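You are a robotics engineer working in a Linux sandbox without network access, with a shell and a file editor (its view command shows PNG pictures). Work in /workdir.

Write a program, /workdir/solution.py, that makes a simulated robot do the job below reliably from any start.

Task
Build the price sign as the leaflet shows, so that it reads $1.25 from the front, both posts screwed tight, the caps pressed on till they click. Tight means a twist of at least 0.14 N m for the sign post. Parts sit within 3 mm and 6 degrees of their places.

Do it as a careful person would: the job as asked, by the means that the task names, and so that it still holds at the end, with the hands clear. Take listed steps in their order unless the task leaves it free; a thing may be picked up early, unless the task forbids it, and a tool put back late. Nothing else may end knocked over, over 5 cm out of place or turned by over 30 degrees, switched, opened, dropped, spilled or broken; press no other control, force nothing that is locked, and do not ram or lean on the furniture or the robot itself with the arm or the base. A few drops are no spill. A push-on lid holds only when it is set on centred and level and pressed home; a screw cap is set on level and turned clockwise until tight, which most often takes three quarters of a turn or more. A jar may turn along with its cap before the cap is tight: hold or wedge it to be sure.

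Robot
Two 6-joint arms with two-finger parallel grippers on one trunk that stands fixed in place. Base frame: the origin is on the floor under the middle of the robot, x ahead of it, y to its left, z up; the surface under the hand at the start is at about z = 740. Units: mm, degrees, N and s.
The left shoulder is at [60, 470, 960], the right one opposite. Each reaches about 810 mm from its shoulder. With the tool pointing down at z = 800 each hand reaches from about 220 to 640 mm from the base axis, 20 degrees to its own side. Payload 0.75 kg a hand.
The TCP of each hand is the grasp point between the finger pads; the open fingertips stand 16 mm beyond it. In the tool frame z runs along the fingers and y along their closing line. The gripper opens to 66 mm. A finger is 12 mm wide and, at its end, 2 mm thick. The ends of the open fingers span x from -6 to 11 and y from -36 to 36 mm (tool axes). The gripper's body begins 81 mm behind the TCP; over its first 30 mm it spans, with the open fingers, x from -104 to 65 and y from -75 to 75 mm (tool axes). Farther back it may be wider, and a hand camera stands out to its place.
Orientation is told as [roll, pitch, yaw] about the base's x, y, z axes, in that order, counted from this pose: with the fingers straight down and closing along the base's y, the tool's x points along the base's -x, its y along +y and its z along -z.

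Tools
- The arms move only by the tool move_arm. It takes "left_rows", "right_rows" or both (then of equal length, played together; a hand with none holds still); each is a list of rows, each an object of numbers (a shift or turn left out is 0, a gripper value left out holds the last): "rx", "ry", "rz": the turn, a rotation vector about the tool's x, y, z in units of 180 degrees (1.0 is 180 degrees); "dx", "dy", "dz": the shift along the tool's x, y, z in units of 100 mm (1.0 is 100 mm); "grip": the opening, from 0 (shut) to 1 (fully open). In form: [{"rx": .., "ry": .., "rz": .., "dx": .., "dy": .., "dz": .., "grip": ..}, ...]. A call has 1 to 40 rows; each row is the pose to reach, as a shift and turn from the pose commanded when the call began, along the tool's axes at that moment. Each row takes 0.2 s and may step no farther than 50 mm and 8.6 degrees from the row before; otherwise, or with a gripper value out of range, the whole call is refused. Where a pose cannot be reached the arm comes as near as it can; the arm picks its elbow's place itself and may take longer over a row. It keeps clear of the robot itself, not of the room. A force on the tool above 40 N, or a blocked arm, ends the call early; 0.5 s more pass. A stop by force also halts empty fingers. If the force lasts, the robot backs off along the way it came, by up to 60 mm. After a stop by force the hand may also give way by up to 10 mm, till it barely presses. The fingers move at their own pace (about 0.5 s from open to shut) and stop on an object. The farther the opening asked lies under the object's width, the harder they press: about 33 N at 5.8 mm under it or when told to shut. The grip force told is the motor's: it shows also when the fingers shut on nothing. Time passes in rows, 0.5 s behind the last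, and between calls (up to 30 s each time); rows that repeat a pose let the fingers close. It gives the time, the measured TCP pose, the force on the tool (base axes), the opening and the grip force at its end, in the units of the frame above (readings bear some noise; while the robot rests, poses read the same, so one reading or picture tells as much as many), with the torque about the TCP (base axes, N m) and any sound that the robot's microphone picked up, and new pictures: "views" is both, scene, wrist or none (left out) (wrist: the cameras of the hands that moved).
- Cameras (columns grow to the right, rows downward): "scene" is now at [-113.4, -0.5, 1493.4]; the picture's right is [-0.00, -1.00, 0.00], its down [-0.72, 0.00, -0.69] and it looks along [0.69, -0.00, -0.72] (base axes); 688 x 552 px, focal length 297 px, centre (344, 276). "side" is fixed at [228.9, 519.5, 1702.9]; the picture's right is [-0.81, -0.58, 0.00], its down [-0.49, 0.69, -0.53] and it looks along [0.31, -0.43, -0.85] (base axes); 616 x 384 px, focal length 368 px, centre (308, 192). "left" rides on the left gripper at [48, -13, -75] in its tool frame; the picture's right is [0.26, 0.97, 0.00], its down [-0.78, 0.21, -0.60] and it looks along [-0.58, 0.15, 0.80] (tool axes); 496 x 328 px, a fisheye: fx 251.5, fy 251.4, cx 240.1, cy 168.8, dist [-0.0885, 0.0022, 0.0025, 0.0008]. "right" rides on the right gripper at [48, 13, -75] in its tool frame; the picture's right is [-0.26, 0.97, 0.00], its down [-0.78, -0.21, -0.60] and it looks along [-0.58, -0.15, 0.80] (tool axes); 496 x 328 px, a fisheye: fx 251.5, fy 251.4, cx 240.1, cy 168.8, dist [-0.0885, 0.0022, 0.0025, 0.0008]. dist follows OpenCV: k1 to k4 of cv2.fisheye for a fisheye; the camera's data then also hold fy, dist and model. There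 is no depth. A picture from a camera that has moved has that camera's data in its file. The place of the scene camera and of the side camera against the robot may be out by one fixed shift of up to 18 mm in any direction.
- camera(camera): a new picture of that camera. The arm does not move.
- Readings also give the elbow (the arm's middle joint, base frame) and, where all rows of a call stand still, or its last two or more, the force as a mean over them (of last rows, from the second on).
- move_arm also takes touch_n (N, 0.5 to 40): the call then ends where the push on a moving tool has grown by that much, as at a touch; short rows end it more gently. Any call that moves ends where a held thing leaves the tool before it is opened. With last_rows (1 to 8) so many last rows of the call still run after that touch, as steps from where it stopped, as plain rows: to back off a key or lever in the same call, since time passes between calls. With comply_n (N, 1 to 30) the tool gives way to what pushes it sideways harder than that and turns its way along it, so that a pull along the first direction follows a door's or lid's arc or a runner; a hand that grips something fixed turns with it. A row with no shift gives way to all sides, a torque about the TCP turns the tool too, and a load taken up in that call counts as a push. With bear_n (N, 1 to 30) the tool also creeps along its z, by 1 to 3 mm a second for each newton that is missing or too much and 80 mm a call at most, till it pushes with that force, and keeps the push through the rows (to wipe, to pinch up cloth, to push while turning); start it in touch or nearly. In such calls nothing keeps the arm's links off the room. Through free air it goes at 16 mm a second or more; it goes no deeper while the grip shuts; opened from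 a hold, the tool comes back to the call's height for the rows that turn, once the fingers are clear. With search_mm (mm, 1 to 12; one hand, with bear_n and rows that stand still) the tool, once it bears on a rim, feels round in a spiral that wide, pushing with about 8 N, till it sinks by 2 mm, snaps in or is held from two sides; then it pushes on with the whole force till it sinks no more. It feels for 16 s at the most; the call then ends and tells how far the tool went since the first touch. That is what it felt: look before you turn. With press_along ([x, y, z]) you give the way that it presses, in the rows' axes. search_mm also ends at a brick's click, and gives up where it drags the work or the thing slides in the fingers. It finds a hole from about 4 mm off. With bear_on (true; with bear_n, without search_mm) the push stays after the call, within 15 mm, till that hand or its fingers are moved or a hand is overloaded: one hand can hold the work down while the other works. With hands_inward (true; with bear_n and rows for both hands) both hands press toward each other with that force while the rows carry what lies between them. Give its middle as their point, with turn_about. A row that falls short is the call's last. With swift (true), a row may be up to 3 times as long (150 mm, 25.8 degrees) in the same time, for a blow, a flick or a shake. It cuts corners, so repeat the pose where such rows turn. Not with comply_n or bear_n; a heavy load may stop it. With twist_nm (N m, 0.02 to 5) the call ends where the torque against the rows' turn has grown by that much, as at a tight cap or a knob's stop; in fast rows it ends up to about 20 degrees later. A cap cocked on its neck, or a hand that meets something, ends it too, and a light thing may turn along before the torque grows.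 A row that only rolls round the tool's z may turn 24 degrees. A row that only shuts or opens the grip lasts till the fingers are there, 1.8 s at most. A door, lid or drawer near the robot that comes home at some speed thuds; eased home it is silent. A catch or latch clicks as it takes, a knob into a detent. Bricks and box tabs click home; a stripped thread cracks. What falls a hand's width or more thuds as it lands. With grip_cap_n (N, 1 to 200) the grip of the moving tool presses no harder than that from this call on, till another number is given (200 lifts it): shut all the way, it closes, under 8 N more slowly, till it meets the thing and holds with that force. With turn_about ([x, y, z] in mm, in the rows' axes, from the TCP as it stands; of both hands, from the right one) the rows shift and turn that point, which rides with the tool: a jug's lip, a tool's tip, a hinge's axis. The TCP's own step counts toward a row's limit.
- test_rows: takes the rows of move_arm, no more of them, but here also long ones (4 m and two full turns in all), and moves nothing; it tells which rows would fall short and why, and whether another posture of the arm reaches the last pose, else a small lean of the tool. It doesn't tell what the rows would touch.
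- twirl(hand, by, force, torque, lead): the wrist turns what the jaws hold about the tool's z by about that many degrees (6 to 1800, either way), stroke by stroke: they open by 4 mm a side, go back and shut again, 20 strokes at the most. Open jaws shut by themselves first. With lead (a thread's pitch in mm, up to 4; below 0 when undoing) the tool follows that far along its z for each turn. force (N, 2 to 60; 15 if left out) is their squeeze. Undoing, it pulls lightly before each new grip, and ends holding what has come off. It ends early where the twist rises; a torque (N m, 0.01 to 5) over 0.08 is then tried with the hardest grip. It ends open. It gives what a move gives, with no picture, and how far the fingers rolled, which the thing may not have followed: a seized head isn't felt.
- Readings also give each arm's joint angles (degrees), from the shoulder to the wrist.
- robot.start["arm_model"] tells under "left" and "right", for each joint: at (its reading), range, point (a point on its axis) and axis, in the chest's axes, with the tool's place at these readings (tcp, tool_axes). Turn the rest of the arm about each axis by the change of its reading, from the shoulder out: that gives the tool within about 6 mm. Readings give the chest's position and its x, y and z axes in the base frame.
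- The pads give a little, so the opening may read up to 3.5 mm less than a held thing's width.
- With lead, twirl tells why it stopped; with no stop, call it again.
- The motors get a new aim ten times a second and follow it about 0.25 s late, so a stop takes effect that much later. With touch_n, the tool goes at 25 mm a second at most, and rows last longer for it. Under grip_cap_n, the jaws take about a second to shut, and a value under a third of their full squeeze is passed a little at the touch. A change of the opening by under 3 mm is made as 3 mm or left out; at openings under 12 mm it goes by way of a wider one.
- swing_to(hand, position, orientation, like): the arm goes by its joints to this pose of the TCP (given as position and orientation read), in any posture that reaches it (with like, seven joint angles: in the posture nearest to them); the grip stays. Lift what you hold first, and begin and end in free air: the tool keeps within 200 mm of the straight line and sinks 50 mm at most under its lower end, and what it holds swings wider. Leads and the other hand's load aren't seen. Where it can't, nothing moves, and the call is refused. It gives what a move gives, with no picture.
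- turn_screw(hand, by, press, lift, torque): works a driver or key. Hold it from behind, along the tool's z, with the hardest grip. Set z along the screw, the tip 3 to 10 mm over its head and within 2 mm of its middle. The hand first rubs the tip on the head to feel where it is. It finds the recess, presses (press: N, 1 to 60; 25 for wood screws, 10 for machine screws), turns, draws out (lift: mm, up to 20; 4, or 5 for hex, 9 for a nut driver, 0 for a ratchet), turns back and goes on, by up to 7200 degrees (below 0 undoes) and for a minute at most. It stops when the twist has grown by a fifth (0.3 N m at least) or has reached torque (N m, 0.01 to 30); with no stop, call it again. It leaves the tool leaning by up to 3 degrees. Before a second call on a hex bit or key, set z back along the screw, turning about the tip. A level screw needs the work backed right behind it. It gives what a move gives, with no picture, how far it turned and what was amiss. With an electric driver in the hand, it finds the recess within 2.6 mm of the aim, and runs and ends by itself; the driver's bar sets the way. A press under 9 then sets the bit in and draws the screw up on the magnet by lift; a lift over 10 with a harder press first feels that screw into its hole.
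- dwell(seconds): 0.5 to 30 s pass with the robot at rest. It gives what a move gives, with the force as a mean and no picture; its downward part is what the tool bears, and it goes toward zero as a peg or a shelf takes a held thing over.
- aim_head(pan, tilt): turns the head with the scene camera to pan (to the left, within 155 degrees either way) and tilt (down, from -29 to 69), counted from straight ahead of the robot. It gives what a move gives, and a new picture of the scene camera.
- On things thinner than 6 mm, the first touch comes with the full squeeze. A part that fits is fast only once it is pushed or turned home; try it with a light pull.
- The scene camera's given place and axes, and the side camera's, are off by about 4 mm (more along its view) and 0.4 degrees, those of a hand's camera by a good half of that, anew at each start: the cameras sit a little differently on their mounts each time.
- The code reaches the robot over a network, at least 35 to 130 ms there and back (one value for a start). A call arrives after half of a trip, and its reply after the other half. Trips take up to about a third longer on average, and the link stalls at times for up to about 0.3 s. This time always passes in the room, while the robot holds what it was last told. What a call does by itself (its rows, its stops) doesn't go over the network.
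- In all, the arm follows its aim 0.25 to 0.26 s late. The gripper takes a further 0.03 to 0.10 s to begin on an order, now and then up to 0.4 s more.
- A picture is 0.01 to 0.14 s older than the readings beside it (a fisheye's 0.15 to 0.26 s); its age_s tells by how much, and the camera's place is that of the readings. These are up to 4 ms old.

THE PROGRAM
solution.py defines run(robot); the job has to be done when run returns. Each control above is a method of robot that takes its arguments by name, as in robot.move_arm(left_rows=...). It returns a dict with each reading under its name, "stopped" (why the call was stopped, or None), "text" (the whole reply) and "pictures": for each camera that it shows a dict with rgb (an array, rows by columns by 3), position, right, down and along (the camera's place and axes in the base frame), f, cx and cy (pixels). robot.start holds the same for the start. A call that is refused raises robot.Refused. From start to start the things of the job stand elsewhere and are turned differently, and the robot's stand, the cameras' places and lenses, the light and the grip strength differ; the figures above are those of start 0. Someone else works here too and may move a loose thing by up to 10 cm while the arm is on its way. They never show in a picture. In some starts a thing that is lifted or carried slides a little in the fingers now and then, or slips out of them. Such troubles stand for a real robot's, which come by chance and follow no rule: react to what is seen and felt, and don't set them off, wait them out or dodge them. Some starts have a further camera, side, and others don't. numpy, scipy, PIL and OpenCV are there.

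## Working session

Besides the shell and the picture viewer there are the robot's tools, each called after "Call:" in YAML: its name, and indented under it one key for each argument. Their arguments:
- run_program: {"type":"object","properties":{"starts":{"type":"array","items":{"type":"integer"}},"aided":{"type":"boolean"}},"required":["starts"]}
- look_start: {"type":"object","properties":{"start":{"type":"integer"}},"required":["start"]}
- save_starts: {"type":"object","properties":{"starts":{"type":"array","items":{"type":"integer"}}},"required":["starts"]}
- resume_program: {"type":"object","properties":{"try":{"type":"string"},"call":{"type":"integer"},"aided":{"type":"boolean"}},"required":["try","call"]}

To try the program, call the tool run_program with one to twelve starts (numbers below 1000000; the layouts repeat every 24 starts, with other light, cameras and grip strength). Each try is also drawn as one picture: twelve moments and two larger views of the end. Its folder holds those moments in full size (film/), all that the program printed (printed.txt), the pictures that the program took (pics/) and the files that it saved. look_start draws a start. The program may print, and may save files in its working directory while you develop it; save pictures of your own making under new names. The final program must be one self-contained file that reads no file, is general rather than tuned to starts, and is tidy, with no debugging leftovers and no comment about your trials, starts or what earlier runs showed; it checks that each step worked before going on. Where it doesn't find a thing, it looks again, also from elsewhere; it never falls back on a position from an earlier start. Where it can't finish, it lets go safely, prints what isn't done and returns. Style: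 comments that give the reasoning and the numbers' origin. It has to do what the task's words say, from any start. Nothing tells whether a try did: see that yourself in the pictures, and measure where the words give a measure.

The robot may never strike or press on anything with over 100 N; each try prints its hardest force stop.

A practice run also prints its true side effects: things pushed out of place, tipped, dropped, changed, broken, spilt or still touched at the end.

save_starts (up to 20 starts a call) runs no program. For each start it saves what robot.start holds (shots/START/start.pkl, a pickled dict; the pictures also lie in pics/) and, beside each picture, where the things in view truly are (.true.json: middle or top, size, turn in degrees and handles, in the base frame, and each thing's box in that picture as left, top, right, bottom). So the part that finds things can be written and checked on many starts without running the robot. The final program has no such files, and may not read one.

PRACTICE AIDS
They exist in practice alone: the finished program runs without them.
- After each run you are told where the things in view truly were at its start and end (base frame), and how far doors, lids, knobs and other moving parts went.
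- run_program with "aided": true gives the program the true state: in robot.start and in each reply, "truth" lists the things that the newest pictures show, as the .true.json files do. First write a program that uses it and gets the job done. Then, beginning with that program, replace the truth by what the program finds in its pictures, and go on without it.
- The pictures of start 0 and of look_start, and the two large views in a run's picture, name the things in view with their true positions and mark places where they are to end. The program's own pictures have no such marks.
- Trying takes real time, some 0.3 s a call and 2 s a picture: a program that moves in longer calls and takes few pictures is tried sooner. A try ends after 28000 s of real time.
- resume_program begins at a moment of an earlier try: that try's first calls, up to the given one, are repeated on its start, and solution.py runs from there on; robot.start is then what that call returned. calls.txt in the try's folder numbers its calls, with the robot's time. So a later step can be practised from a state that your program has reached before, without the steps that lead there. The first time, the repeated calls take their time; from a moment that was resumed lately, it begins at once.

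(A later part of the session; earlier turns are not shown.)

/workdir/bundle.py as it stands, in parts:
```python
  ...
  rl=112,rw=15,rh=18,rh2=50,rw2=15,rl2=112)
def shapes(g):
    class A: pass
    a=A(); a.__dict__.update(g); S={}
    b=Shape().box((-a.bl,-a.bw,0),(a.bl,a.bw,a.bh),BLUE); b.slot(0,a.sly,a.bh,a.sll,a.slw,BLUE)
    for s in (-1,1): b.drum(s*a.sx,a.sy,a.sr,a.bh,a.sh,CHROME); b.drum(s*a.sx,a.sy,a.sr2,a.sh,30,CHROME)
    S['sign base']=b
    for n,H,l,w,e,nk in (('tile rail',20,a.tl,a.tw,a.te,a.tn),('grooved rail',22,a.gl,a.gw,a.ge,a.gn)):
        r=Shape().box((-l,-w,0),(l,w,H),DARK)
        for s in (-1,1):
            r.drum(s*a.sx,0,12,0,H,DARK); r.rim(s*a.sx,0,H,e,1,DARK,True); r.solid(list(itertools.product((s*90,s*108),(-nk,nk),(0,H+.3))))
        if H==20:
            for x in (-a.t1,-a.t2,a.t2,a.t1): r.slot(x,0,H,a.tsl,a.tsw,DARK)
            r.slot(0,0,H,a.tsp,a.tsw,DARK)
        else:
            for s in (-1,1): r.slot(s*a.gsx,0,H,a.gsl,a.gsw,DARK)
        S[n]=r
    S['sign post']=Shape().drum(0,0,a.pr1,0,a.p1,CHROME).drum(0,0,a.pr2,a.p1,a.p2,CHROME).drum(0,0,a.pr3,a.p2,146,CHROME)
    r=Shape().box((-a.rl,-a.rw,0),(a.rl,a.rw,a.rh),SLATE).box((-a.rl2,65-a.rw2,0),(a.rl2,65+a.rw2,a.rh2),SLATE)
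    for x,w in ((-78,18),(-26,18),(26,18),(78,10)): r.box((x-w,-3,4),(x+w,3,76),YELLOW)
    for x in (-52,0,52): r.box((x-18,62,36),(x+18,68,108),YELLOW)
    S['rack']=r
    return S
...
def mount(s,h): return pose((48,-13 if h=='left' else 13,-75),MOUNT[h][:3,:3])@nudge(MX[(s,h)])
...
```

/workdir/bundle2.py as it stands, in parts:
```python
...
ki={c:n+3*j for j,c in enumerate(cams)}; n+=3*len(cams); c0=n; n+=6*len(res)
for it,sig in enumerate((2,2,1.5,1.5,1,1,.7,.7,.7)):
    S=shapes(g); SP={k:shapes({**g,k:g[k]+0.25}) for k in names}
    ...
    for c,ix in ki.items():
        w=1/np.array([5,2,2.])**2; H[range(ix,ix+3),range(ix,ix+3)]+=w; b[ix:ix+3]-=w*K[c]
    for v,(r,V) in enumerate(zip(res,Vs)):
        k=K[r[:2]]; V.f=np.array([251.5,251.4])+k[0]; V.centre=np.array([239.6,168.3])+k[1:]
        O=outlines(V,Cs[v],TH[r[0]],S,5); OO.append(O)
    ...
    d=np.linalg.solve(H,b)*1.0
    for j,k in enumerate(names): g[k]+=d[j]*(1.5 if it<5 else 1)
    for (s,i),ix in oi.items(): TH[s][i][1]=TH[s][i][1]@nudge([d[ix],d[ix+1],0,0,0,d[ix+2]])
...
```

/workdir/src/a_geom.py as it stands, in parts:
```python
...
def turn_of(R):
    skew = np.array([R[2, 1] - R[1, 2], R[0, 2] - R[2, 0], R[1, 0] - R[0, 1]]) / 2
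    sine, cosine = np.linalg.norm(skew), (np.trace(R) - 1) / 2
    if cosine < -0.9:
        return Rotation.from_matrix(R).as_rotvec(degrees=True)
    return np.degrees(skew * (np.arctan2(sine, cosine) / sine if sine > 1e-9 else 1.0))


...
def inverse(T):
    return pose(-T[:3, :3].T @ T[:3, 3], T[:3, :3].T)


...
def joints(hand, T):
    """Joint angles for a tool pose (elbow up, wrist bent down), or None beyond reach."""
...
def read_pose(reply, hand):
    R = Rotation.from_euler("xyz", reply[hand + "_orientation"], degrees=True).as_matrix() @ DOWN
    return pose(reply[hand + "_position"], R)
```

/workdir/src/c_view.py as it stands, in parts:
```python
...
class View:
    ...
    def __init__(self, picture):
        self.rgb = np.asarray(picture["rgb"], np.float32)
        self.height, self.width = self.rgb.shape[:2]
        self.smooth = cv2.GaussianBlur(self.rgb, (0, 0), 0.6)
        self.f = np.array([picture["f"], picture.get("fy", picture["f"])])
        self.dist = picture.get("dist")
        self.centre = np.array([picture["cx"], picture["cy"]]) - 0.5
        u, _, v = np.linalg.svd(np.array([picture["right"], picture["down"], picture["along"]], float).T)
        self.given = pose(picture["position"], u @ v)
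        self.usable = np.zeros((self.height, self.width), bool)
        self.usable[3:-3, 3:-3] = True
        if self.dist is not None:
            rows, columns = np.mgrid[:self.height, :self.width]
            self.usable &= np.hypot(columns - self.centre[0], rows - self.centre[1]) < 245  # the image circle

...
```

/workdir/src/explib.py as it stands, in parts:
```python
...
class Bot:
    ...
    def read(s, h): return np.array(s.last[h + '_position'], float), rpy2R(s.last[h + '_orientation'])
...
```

View /workdir/v/a.png

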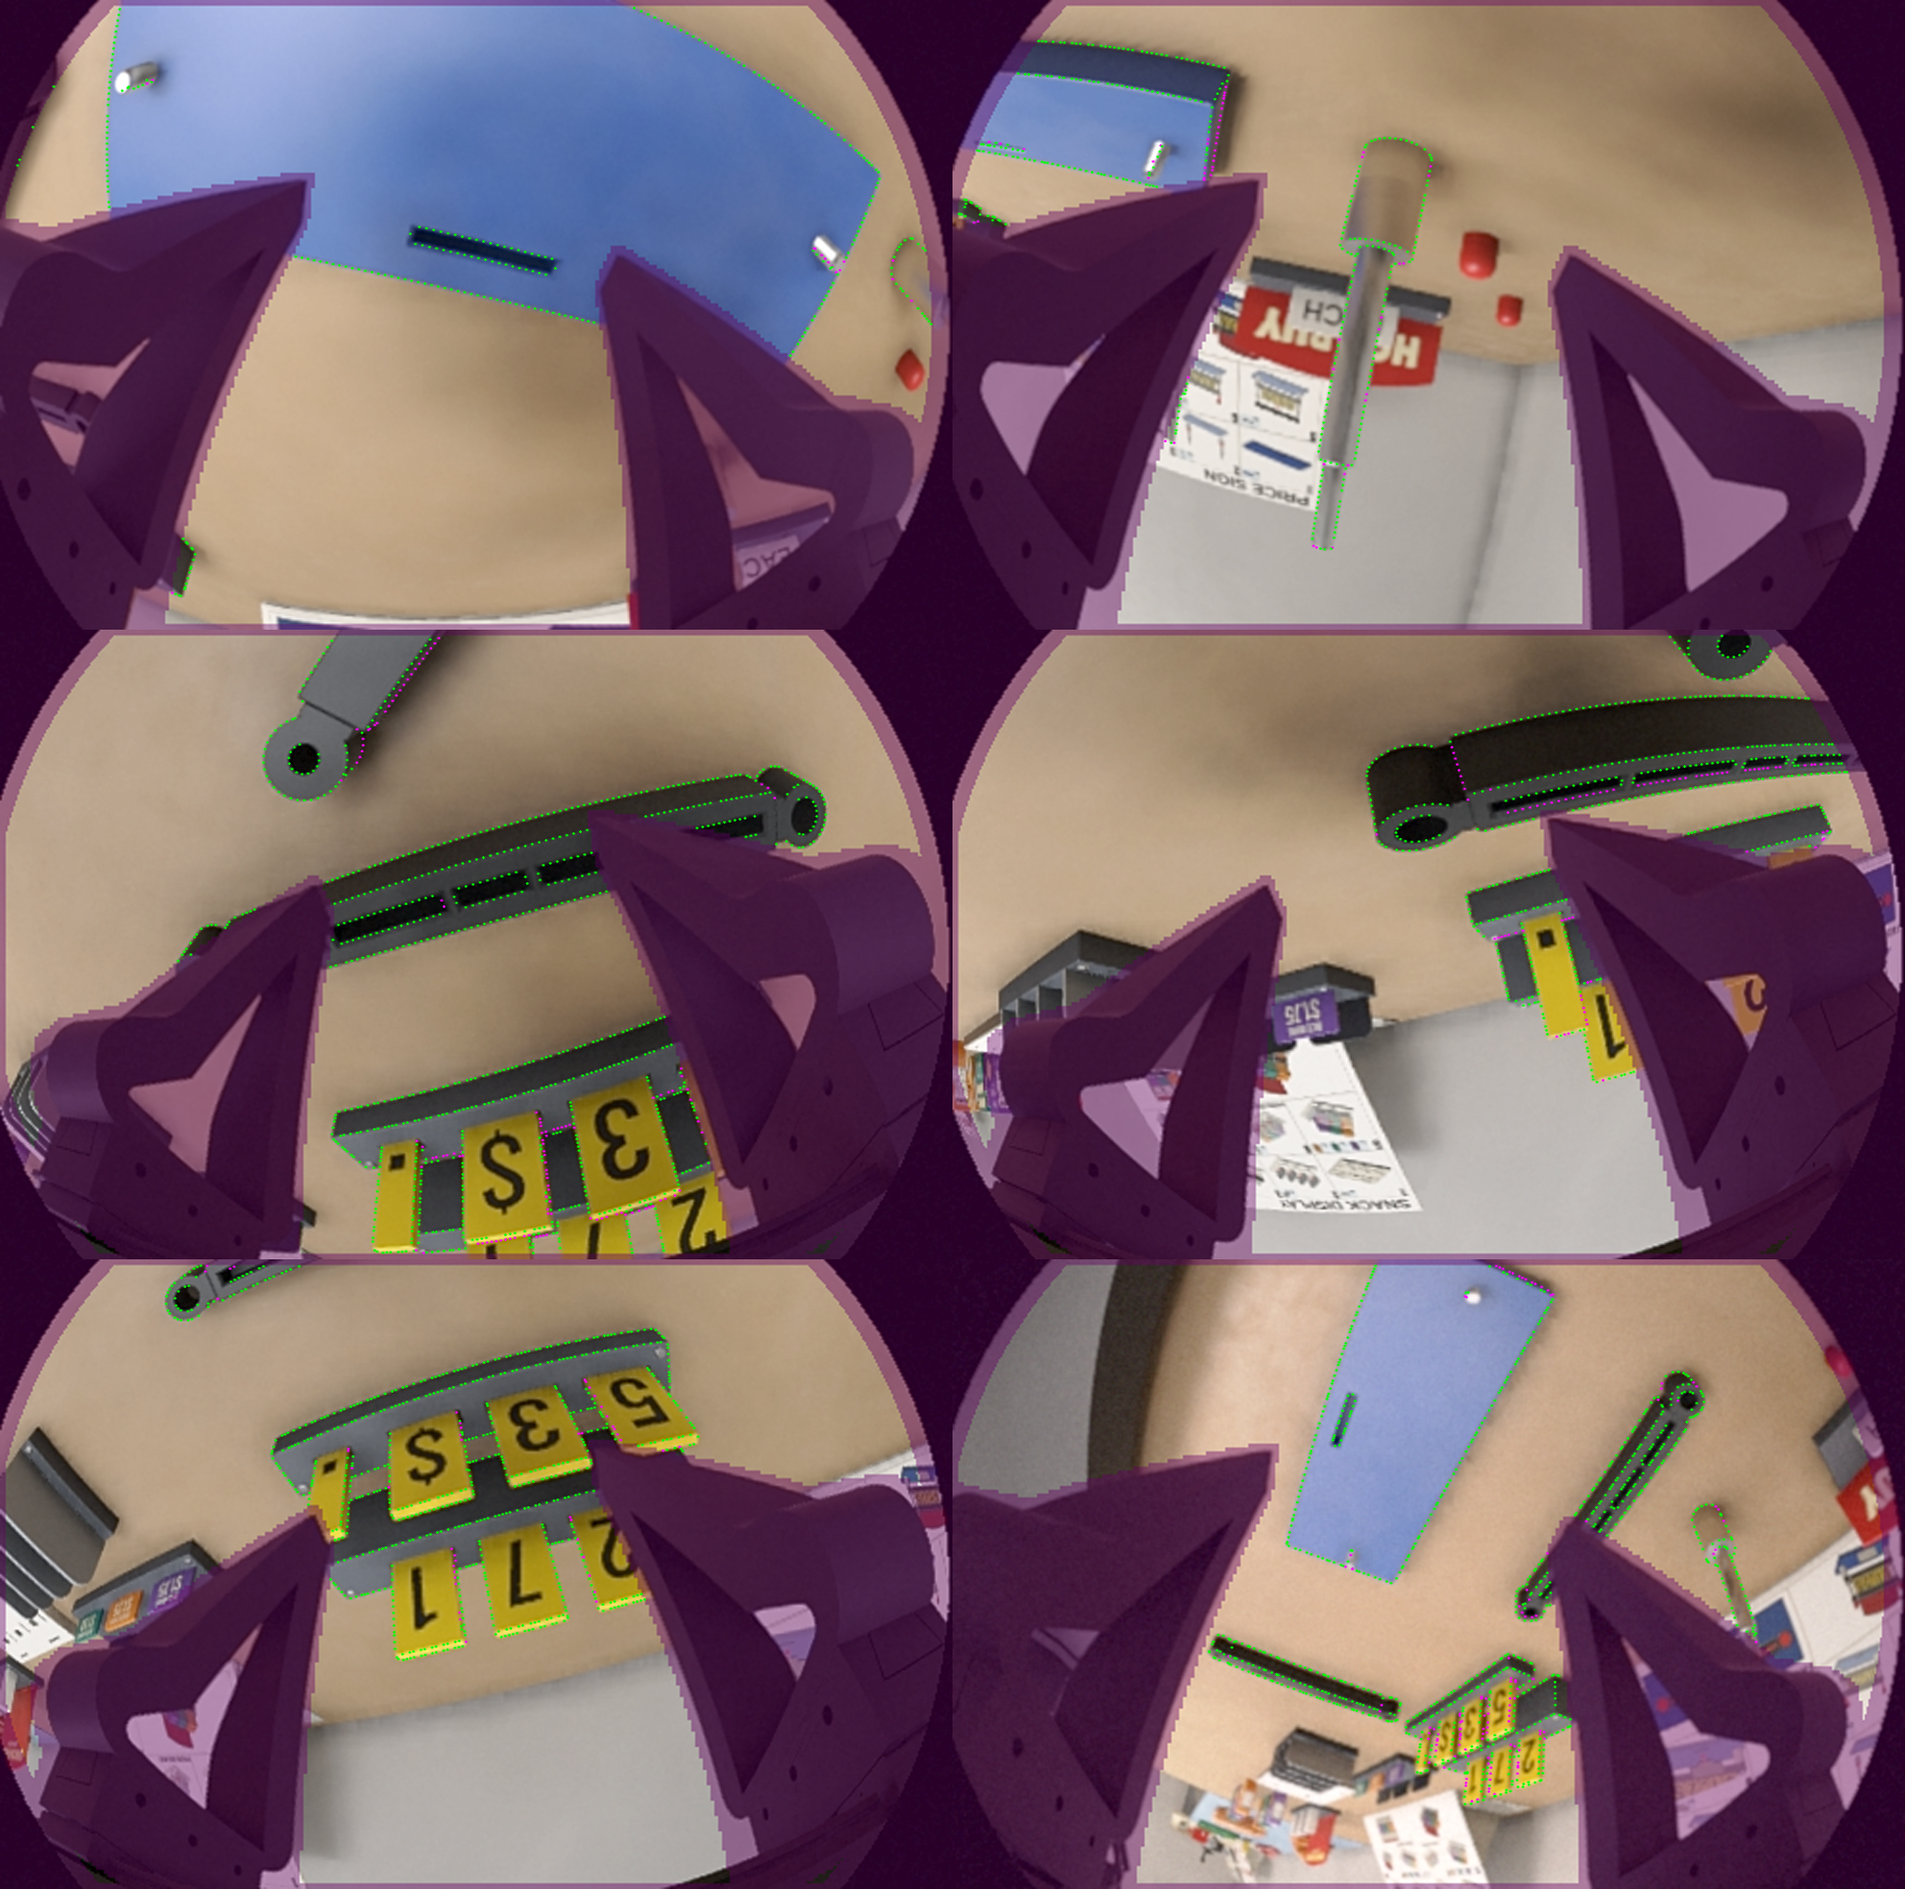

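```bash
cd /workdir; python3 - <<'EOF'
s=open('bundle.py').read()
import re
a=s.index('G0=dict'); b=s.index('def shapes')
s=s[:a]+"G0="+repr({'bh': 14.5, 'bl': 132.0, 'bw': 47.5, 'sx': 112, 'sy': 7.5, 'sr': 4.5, 'sr2': 4.0, 'sh': 27, 'sly': -32.6, 'sll': 42.55, 'slw': 5.45, 'tl': 97.65, 'tw': 10.51, 'te': 6.91, 'tn': 8.0, 'tsw': 7, 't1': 73.99, 't2': 33.09, 'tsl': 37.12, 'tsp': 21.36, 'gl': 97.53, 'gw': 10.77, 'ge': 4.37, 'gn': 8.0, 'gsx': 49.97, 'gsl': 32.67, 'gsw': 5.46, 'p1': 39.88, 'p2': 113.85, 'pr2': 6.3, 'pr3': 3.77, 'pr1': 13.0, 'rl': 109.79, 'rw': 17.48, 'rh': 16.51, 'rh2': 48.64, 'rw2': 17.7, 'rl2': 109.67})+"\n"+s[b:]
open('bundle.py','w').write(s)
EOF
sed -i 's/self.centre = np.array(\[picture\["cx"\], picture\["cy"\]\]) - 0.5/self.centre = np.array([picture["cx"], picture["cy"]]) - (0.5 if self.dist is None else 0.0)/' src/c_view.py
sed -i 's/\[239.6,168.3\]/[240.1,168.8]/; s/np.array(\[5,2,2.\])/np.array([5,.3,.3])/; s/(2,2,1.5,1.5,1,1,.7,.7,.7)/(1.5,1,1,.7,.7,.6,.6)/; s/(1.5 if it<5 else 1)/1/' bundle2.py; python3 bundle.py >/dev/null; python3 bundle2.py | tail -3
cat > t3.py <<'EOF'
from bundle import *
g,TH,res,K=pickle.load(open('bundle.pkl','rb'))
for s,h,L,pic,C,Sg in res:
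    if s in (5,9) :
        T=read_pose(L,h); Tt=C@inverse(mount(s,h)); q=joints(h,T)
        print(s,h[0],q.round(0),Tt[:3,3]-T[:3,3],turn_of(Tt[:3,:3]@T[:3,:3].T),gap(T,Tt)[3:],'dq',joints(h,Tt)-q,np.sqrt(np.diag(Sg))[[0,3]])
EOF
python3 t3.py
```

```text
6 0.35805140955158843 0.8175713096921885
{'bh': 14.9, 'bl': 132.0, 'bw': 47.5, 'sx': 111.96, 'sy': 7.58, 'sr': 3.19, 'sr2': 2.88, 'sh': 28.79, 'sly': -32.59, 'sll': 42.51, 'slw': 5.45, 'tl': 97.81, 'tw': 10.53, 'te': 6.82, 'tn': 8.0, 'tsw': 6.59, 't1': 74.14, 't2': 33.11, 'tsl': 37.16, 'tsp': 21.43, 'gl': 97.78, 'gw': 10.8, 'ge': 4.38, 'gn': 8.0, 'gsx': 50.09, 'gsl': 32.83, 'gsw': 5.48, 'p1': 39.94, 'p2': 114.29, 'pr2': 6.31, 'pr3': 3.8, 'pr1': 13.0, 'rl': 109.84, 'rw': 17.5, 'rh': 16.48, 'rh2': 48.64, 'rw2': 17.73, 'rl2': 109.58}
{(5, 'left'): array([ 0.41, -0.07,  0.54]), (5, 'right'): array([0.27, 0.56, 0.89]), (9, 'left'): array([0.53, 0.94, 0.34]), (9, 'right'): array([0.74, 0.5 , 0.58]), (13, 'left'): array([0.72, 0.34, 0.05]), (13, 'right'): array([-0.07, -0.1 ,  0.08]), (17, 'left'): array([ 0.04, -0.12,  0.04]), (23, 'left'): array([-0.13,  0.17,  0.19]), (23, 'right'): array([ 0.42,  0.14, -0.06])}
5 l [52. 17. 82. -0. 81. 37.] [-2.05 -0.77  4.29] [-1.35  1.1  -0.46] [1.59 0.72 0.46] dq [-0.5  -0.52 -0.04  1.72  0.19 -1.23] [0.96 0.14]
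5 l [52. 22. 92. -0. 66. 37.] [-1.83 -1.21  4.  ] [-1.31  1.03 -0.02] [1.53 0.66 0.01] dq [-0.45 -0.57  0.09  1.77  0.09 -1.16] [0.64 0.12]
5 l [53. 27. 98. -0. 55. 39.] [-1.36 -1.24  3.27] [-1.41  0.79  0.13] [ 1.57  0.4  -0.14] dq [-0.44 -0.67  0.44  1.82 -0.41 -1.35] [0.52 0.11]
5 l [49. 36. 87. -0. 57. 34.] [-0.76 -1.    2.77] [-1.47  0.79  0.26] [ 1.63  0.37 -0.27] dq [-0.51 -0.58  0.49  1.88 -0.49 -1.28] [0.59 0.15]
5 l [62. 44. 72. -0. 64. 47.] [-2.14 -1.25  3.68] [-1.27  1.18  0.18] [ 1.53  0.82 -0.19] dq [-0.36 -0.7   0.58  1.84 -0.42 -1.  ] [0.27 0.11]
5 l [ 71.  33.  93. -38.  43.  82.] [-1.06  1.17  1.95] [-0.4   0.86  0.71] [ 0.17  0.73 -0.92] dq [-0.19 -0.46  0.11  1.34  0.13 -0.37] [0.26 0.09]
5 l [54. 25. 86. -0. 70. 39.] [-1.42 -0.34  3.8 ] [-1.42  1.18 -0.13] [1.68 0.78 0.14] dq [-0.61 -0.64  0.28  1.91 -0.07 -1.41] [0.65 0.12]
5 l [54. 21. 80. -0. 79. 39.] [-1.81 -0.5   4.27] [-1.38  1.19 -0.34] [1.64 0.79 0.34] dq [-0.55 -0.56  0.06  1.81  0.11 -1.22] [0.89 0.14]
5 l [ 25.   3. 112.   0.  65.  25.] [-1.21 -0.46  4.16] [-1.38  0.35  0.07] [ 1.38  0.35 -0.07] dq [-0.66 -0.65 -0.04  1.54  0.44 -1.22] [0.44 0.16]
5 l [ 40. -15. 138. -32.  37.  62.] [-2.46  1.99  3.08] [-0.67  0.6   0.51] [ 0.33  0.6  -0.78] dq [-0.49 -1.   -0.01  2.01  0.66 -1.56] [0.36 0.16]
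5 l [ 51.  -3. 154. -96.  34. 138.] [-1.69  4.37  2.08] [-0.13  0.16  1.21] [-0.78  0.16 -0.94] dq [-0.01 -0.99  0.31  2.22  0.34 -1.29] [0.29 0.17]
5 l [  56.   11.  157. -112.   39.  164.] [-0.58  3.91  1.9 ] [-0.03 -0.14  1.21] [-0.83 -0.14 -0.87] dq [ 0.06 -0.6   0.28  1.62  0.27 -0.52] [0.39 0.15]
5 l [ 41. -20. 134. -16.  51.  49.] [-3.01  0.57  3.73] [-0.93  0.76  0.13] [ 0.83  0.76 -0.44] dq [-0.59 -0.95 -0.17  1.84  0.82 -1.49] [0.5  0.17]
5 l [ 10.   9. 100.   0.  72.  10.] [ 0.9  -0.18  2.71] [-1.58  0.11 -0.22] [1.58 0.11 0.23] dq [-0.8  -0.09 -0.4   1.65  0.35 -1.54] [5.46 0.43]
5 l [ 24.   4. 101.   0.  75.  23.] [-1.57 -0.14  4.24] [-1.55  0.19 -0.33] [1.55 0.18 0.33] dq [-0.69 -0.72  0.09  1.55  0.21 -1.4 ] [0.76 0.18]
5 r [ 30.  -3. 105.  -0.  78.  31.] [0.29 0.56 1.83] [ 1.72  1.14 -2.18] [-1.72  1.16  2.17] dq [-1.16  0.1  -0.46  2.1   0.48  0.59] [1.07 0.13]
5 r [48. 17. 98. -0. 64. 16.] [-0.37 -0.46  2.47] [ 1.04  1.45 -2.48] [-1.64  0.68  2.48] dq [-0.85 -0.19 -0.22  1.96  0.61  0.79] [0.66 0.09]
5 r [ 47.  28. 104.  -0.  48.  16.] [ 0.19 -1.84  2.48] [ 1.02  1.24 -2.94] [-1.53  0.53  2.93] dq [-0.97 -0.44  0.2   2.15  0.33  0.53] [0.5  0.09]
5 r [ 32.  28. 107.  -1.  45.   0.] [-0.3  -1.57  3.3 ] [ 1.47  1.17 -3.1 ] [-1.88  0.24  3.1 ] dq [-1.09 -0.47  0.02  2.61  0.69  0.18] [0.31 0.09]
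5 r [32. 26. 86. -0. 70. 38.] [ 0.73 -1.03  1.86] [ 1.64  1.04 -2.48] [-1.53  1.25  2.45] dq [-1.01 -0.1  -0.19  2.09  0.32  0.73] [0.53 0.11]
5 r [32. 35. 91. -1. 55. 38.] [ 0.92 -1.42  2.23] [ 1.27  1.08 -3.03] [-1.14  1.22  3.02] dq [-0.92 -0.1  -0.33  2.01  0.69  0.96] [0.29 0.08]
5 r [ 20.  29. 105.  -0.  47.  26.] [ 0.74 -2.15  2.  ] [ 1.79  0.86 -3.02] [-1.7   1.05  3.01] dq [-1.28 -0.16 -0.2   2.7   0.58 -0.1 ] [0.36 0.1 ]
5 r [  31.   22.  133. -110.   25.  141.] [-0.52 -9.42  1.66] [ 1.65  0.4  -3.14] [0.8  0.58 3.43] dq [-1.28 -0.81  0.53  1.42 -0.57  1.04] [0.26 0.08]
5 r [ 30.  25.  88. -13.  50.  37.] [ 0.4  -2.73  1.42] [ 2.06  1.21 -2.55] [-1.07  1.22  3.09] dq [-0.98 -0.12 -0.37  2.48  0.61  0.51] [0.55 0.11]
5 r [ 30.  32.  91. -27.  34.  49.] [ 0.27 -5.24  0.86] [ 2.04  1.04 -2.75] [-0.4   1.05  3.4 ] dq [-0.94 -0.33 -0.    2.66  0.34  0.3 ] [0.27 0.09]
5 r [ 27.  37.  78. -34.  32.  51.] [ 0.96 -6.2  -0.18] [ 2.47  1.27 -2.37] [-0.36  1.28  3.41] dq [-1.   -0.15 -0.29  3.44  0.4  -0.4 ] [0.27 0.12]
9 l [ 44.  14.  93.  13.  66. -35.] [0.16 2.1  2.74] [-0.33 -1.74  0.6 ] [-1.68 -0.82 -0.15] dq [ 0.28 -1.37  1.44 -1.03 -1.76  0.84] [0.47 0.07]
9 l [ 44.  15.  93.  14.  66. -36.] [ 0.6  -1.5   1.18] [-0.46 -1.79  0.2 ] [-1.6  -0.9   0.27] dq [ 0.53 -0.79  0.95 -0.91 -1.93  0.6 ] [0.47 0.07]
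9 l [ 72.   5. 110. -23.  52.  26.] [-6.72 -6.39  4.59] [-0.82 -0.57 -0.63] [ 0.1  -1.13  0.35] dq [ 1.4  -0.21 -0.45 -0.62  0.06  1.1 ] [0.52 0.09]
9 l [ 72.   4. 111. -24.  52.  26.] [-6.74 -5.61  4.32] [-1.04 -1.11 -0.73] [-0.24 -1.62  0.42] dq [ 1.61 -0.47  0.12 -1.43 -0.42  1.81] [0.51 0.09]
9 l [ 50.   8. 107.   7.  48. -52.] [-1.25 -2.16  2.96] [-0.64 -1.85 -0.18] [-1.82 -0.44  0.61] dq [ 0.85 -0.9   0.93 -1.43 -1.8   1.17] [0.56 0.07]
9 l [ 50.   9. 108.   7.  48. -52.] [-2.37 -2.23  1.61] [-0.64 -1.6  -0.15] [-1.6  -0.45  0.48] dq [ 0.9  -0.84  1.09 -1.18 -1.86  1.16] [0.53 0.07]
9 l [59. 29. 67. -0. 84. 36.] [-2.3  -4.22  0.86] [-0.76 -1.73 -0.6 ] [ 0.04 -1.89  0.59] dq [ 0.92 -0.67  0.96 -1.11 -1.82  0.46] [0.59 0.1 ]
9 l [59. 28. 66. -1. 84. 36.] [-0.94 -4.02  1.54] [-0.66 -1.8   0.04] [-0.09 -1.91 -0.02] dq [ 0.82 -0.53  0.63 -1.25 -1.57  0.99] [0.59 0.09]
9 l [ 65.  14.  99. -10.  56.  43.] [-3.89 -6.65  4.24] [-0.51 -1.21 -0.09] [-0.07 -1.31  0.13] dq [ 1.3  -0.03 -0.59 -1.39 -0.07  1.82] [0.53 0.1 ]
9 l [ 77.  -1. 128. -48.  40.  16.] [-9.63 -6.36  4.01] [-1.3  -0.   -0.54] [-0.11 -1.38 -0.28] dq [ 1.82 -0.39 -0.21 -0.32  0.2   1.69] [0.47 0.09]
9 l [56. 28. 73.  1. 79.  8.] [-1.02 -2.04  1.12] [-0.45 -2.25 -0.16] [-1.36 -1.85  0.21] dq [ 0.9  -0.98  1.42 -1.68 -2.07  1.06] [0.58 0.1 ]
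9 l [57. 30. 71. -1. 80.  2.] [-1.37 -3.47  1.59] [-0.92 -1.53  0.28] [-0.73 -1.63 -0.3 ] dq [ 0.67 -0.78  1.02 -0.82 -1.82  1.13] [0.54 0.09]
9 l [58. 31. 67.  2. 79. 87.] [-2.69 -2.98  1.32] [-0.24 -1.47 -0.71] [ 0.9  -1.13  0.79] dq [ 0.88 -0.52  0.64 -1.16 -1.1   0.3 ] [0.58 0.12]
9 r [64. 25. 82. -5. 63. 31.] [-1.36 -1.59  4.78] [0.37 0.87 0.82] [-0.95  0.51 -0.64] dq [-0.4  -0.68  0.1   1.32  0.51 -1.67] [0.51 0.1 ]
9 r [64. 26. 81. -5. 63. 31.] [-1.07  0.14  3.55] [0.48 0.72 0.81] [-0.95  0.32 -0.63] dq [-0.3  -0.4  -0.08  1.19  0.25 -1.5 ] [0.5 0.1]
9 r [ 47.   2. 125.  52.  28.  27.] [ 2.84 -1.7   4.7 ] [ 0.47 -0.6   0.4 ] [-0.56 -0.01 -0.65] dq [-0.68 -0.55 -0.12  0.28  0.57 -1.16] [0.77 0.1 ]
9 r [ 47.   2. 125.  52.  28.  27.] [ 2.01 -2.91  3.84] [ 0.78 -0.43  0.08] [-0.85  0.01 -0.27] dq [-0.78 -0.72  0.45  1.44  0.3  -2.03] [0.75 0.1 ]
9 r [ 67.  19.  84. -10.  66.  11.] [-2.58 -0.33  2.95] [0.47 1.17 0.86] [-1.39  0.12 -0.61] dq [-0.34 -0.47  0.01  1.62  0.27 -1.65] [0.53 0.11]
9 r [ 67.  21.  85. -10.  67.  11.] [-2.14 -0.27  3.18] [0.24 1.05 0.83] [-1.14  0.23 -0.7 ] dq [-0.27 -0.37 -0.18  1.34  0.51 -1.57] [0.5 0.1]
9 r [58. 28. 73.  5. 72. 31.] [-0.23 -1.15  3.92] [ 0.46 -0.17  1.51] [-0.45 -0.14 -1.52] dq [-0.18 -0.63  0.32  0.35 -0.03 -1.77] [0.56 0.11]
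9 r [57. 27. 72.  5. 71. 32.] [0.13 1.11 4.19] [0.86 0.47 0.82] [-1.05  0.19 -0.7 ] dq [-0.35 -0.19 -0.38  1.1   0.23 -1.34] [0.56 0.11]
9 r [61. 27. 78.  1. 65. 37.] [0.81 0.24 6.59] [0.78 0.86 0.6 ] [-1.13  0.53 -0.4 ] dq [-0.58 -0.37 -0.63  1.44  0.79 -1.54] [0.52 0.1 ]
9 r [ 72.  32.  68. -14.  76.  52.] [-3.   -0.16  1.53] [0.62 1.94 1.32] [-1.61  1.42 -1.13] dq [-0.51 -0.56  0.36  2.23 -0.26 -2.2 ] [0.62 0.09]
9 r [ 78.  25.  86. -27.  65.  34.] [-2.86  0.75  2.87] [ 0.12  1.55 -0.06] [-1.32  0.82  0.13] dq [-0.24 -0.19 -0.73  1.91  0.7  -1.26] [0.5  0.09]
9 r [ 45.  14. 101.  33.  50.  46.] [ 2.54 -1.4   3.94] [ 0.65 -0.23  0.64] [-0.51  0.32 -0.72] dq [-0.62 -0.24 -0.25  0.68  0.58 -1.47] [0.85 0.11]
9 r [60. 42. 51.  3. 85. 72.] [-0.83 -0.13  3.75] [1.24 1.13 1.05] [-0.93  1.43 -1.  ] dq [-0.54 -0.63  0.52  1.69 -0.26 -1.69] [0.53 0.09]
```

```bash
cd /workdir && ls && ls src runs && wc -l src/*.py *.py
```

```text
bundle.pkl
bundle.py
bundle2.py
dev.py
mounts.pkl
pics
runs
shots
solution.py
src
start0
t1.py
t2.py
t3.py
tile.py
v
views.pkl
zoom.py
runs:
003_start0
004_start5
005_start13
005_start17
005_start23
005_start9

src:
a_geom.py
b_shapes.py
c_view.py
d_hand.py
explib.py
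rec.py
  152 src/a_geom.py
  122 src/b_shapes.py
  169 src/c_view.py
   52 src/d_hand.py
   77 src/explib.py
   13 src/rec.py
   68 bundle.py
   47 bundle2.py
   25 dev.py
  132 solution.py
   21 t1.py
   64 t2.py
    6 t3.py
   14 tile.py
   15 zoom.py
  977 total
```

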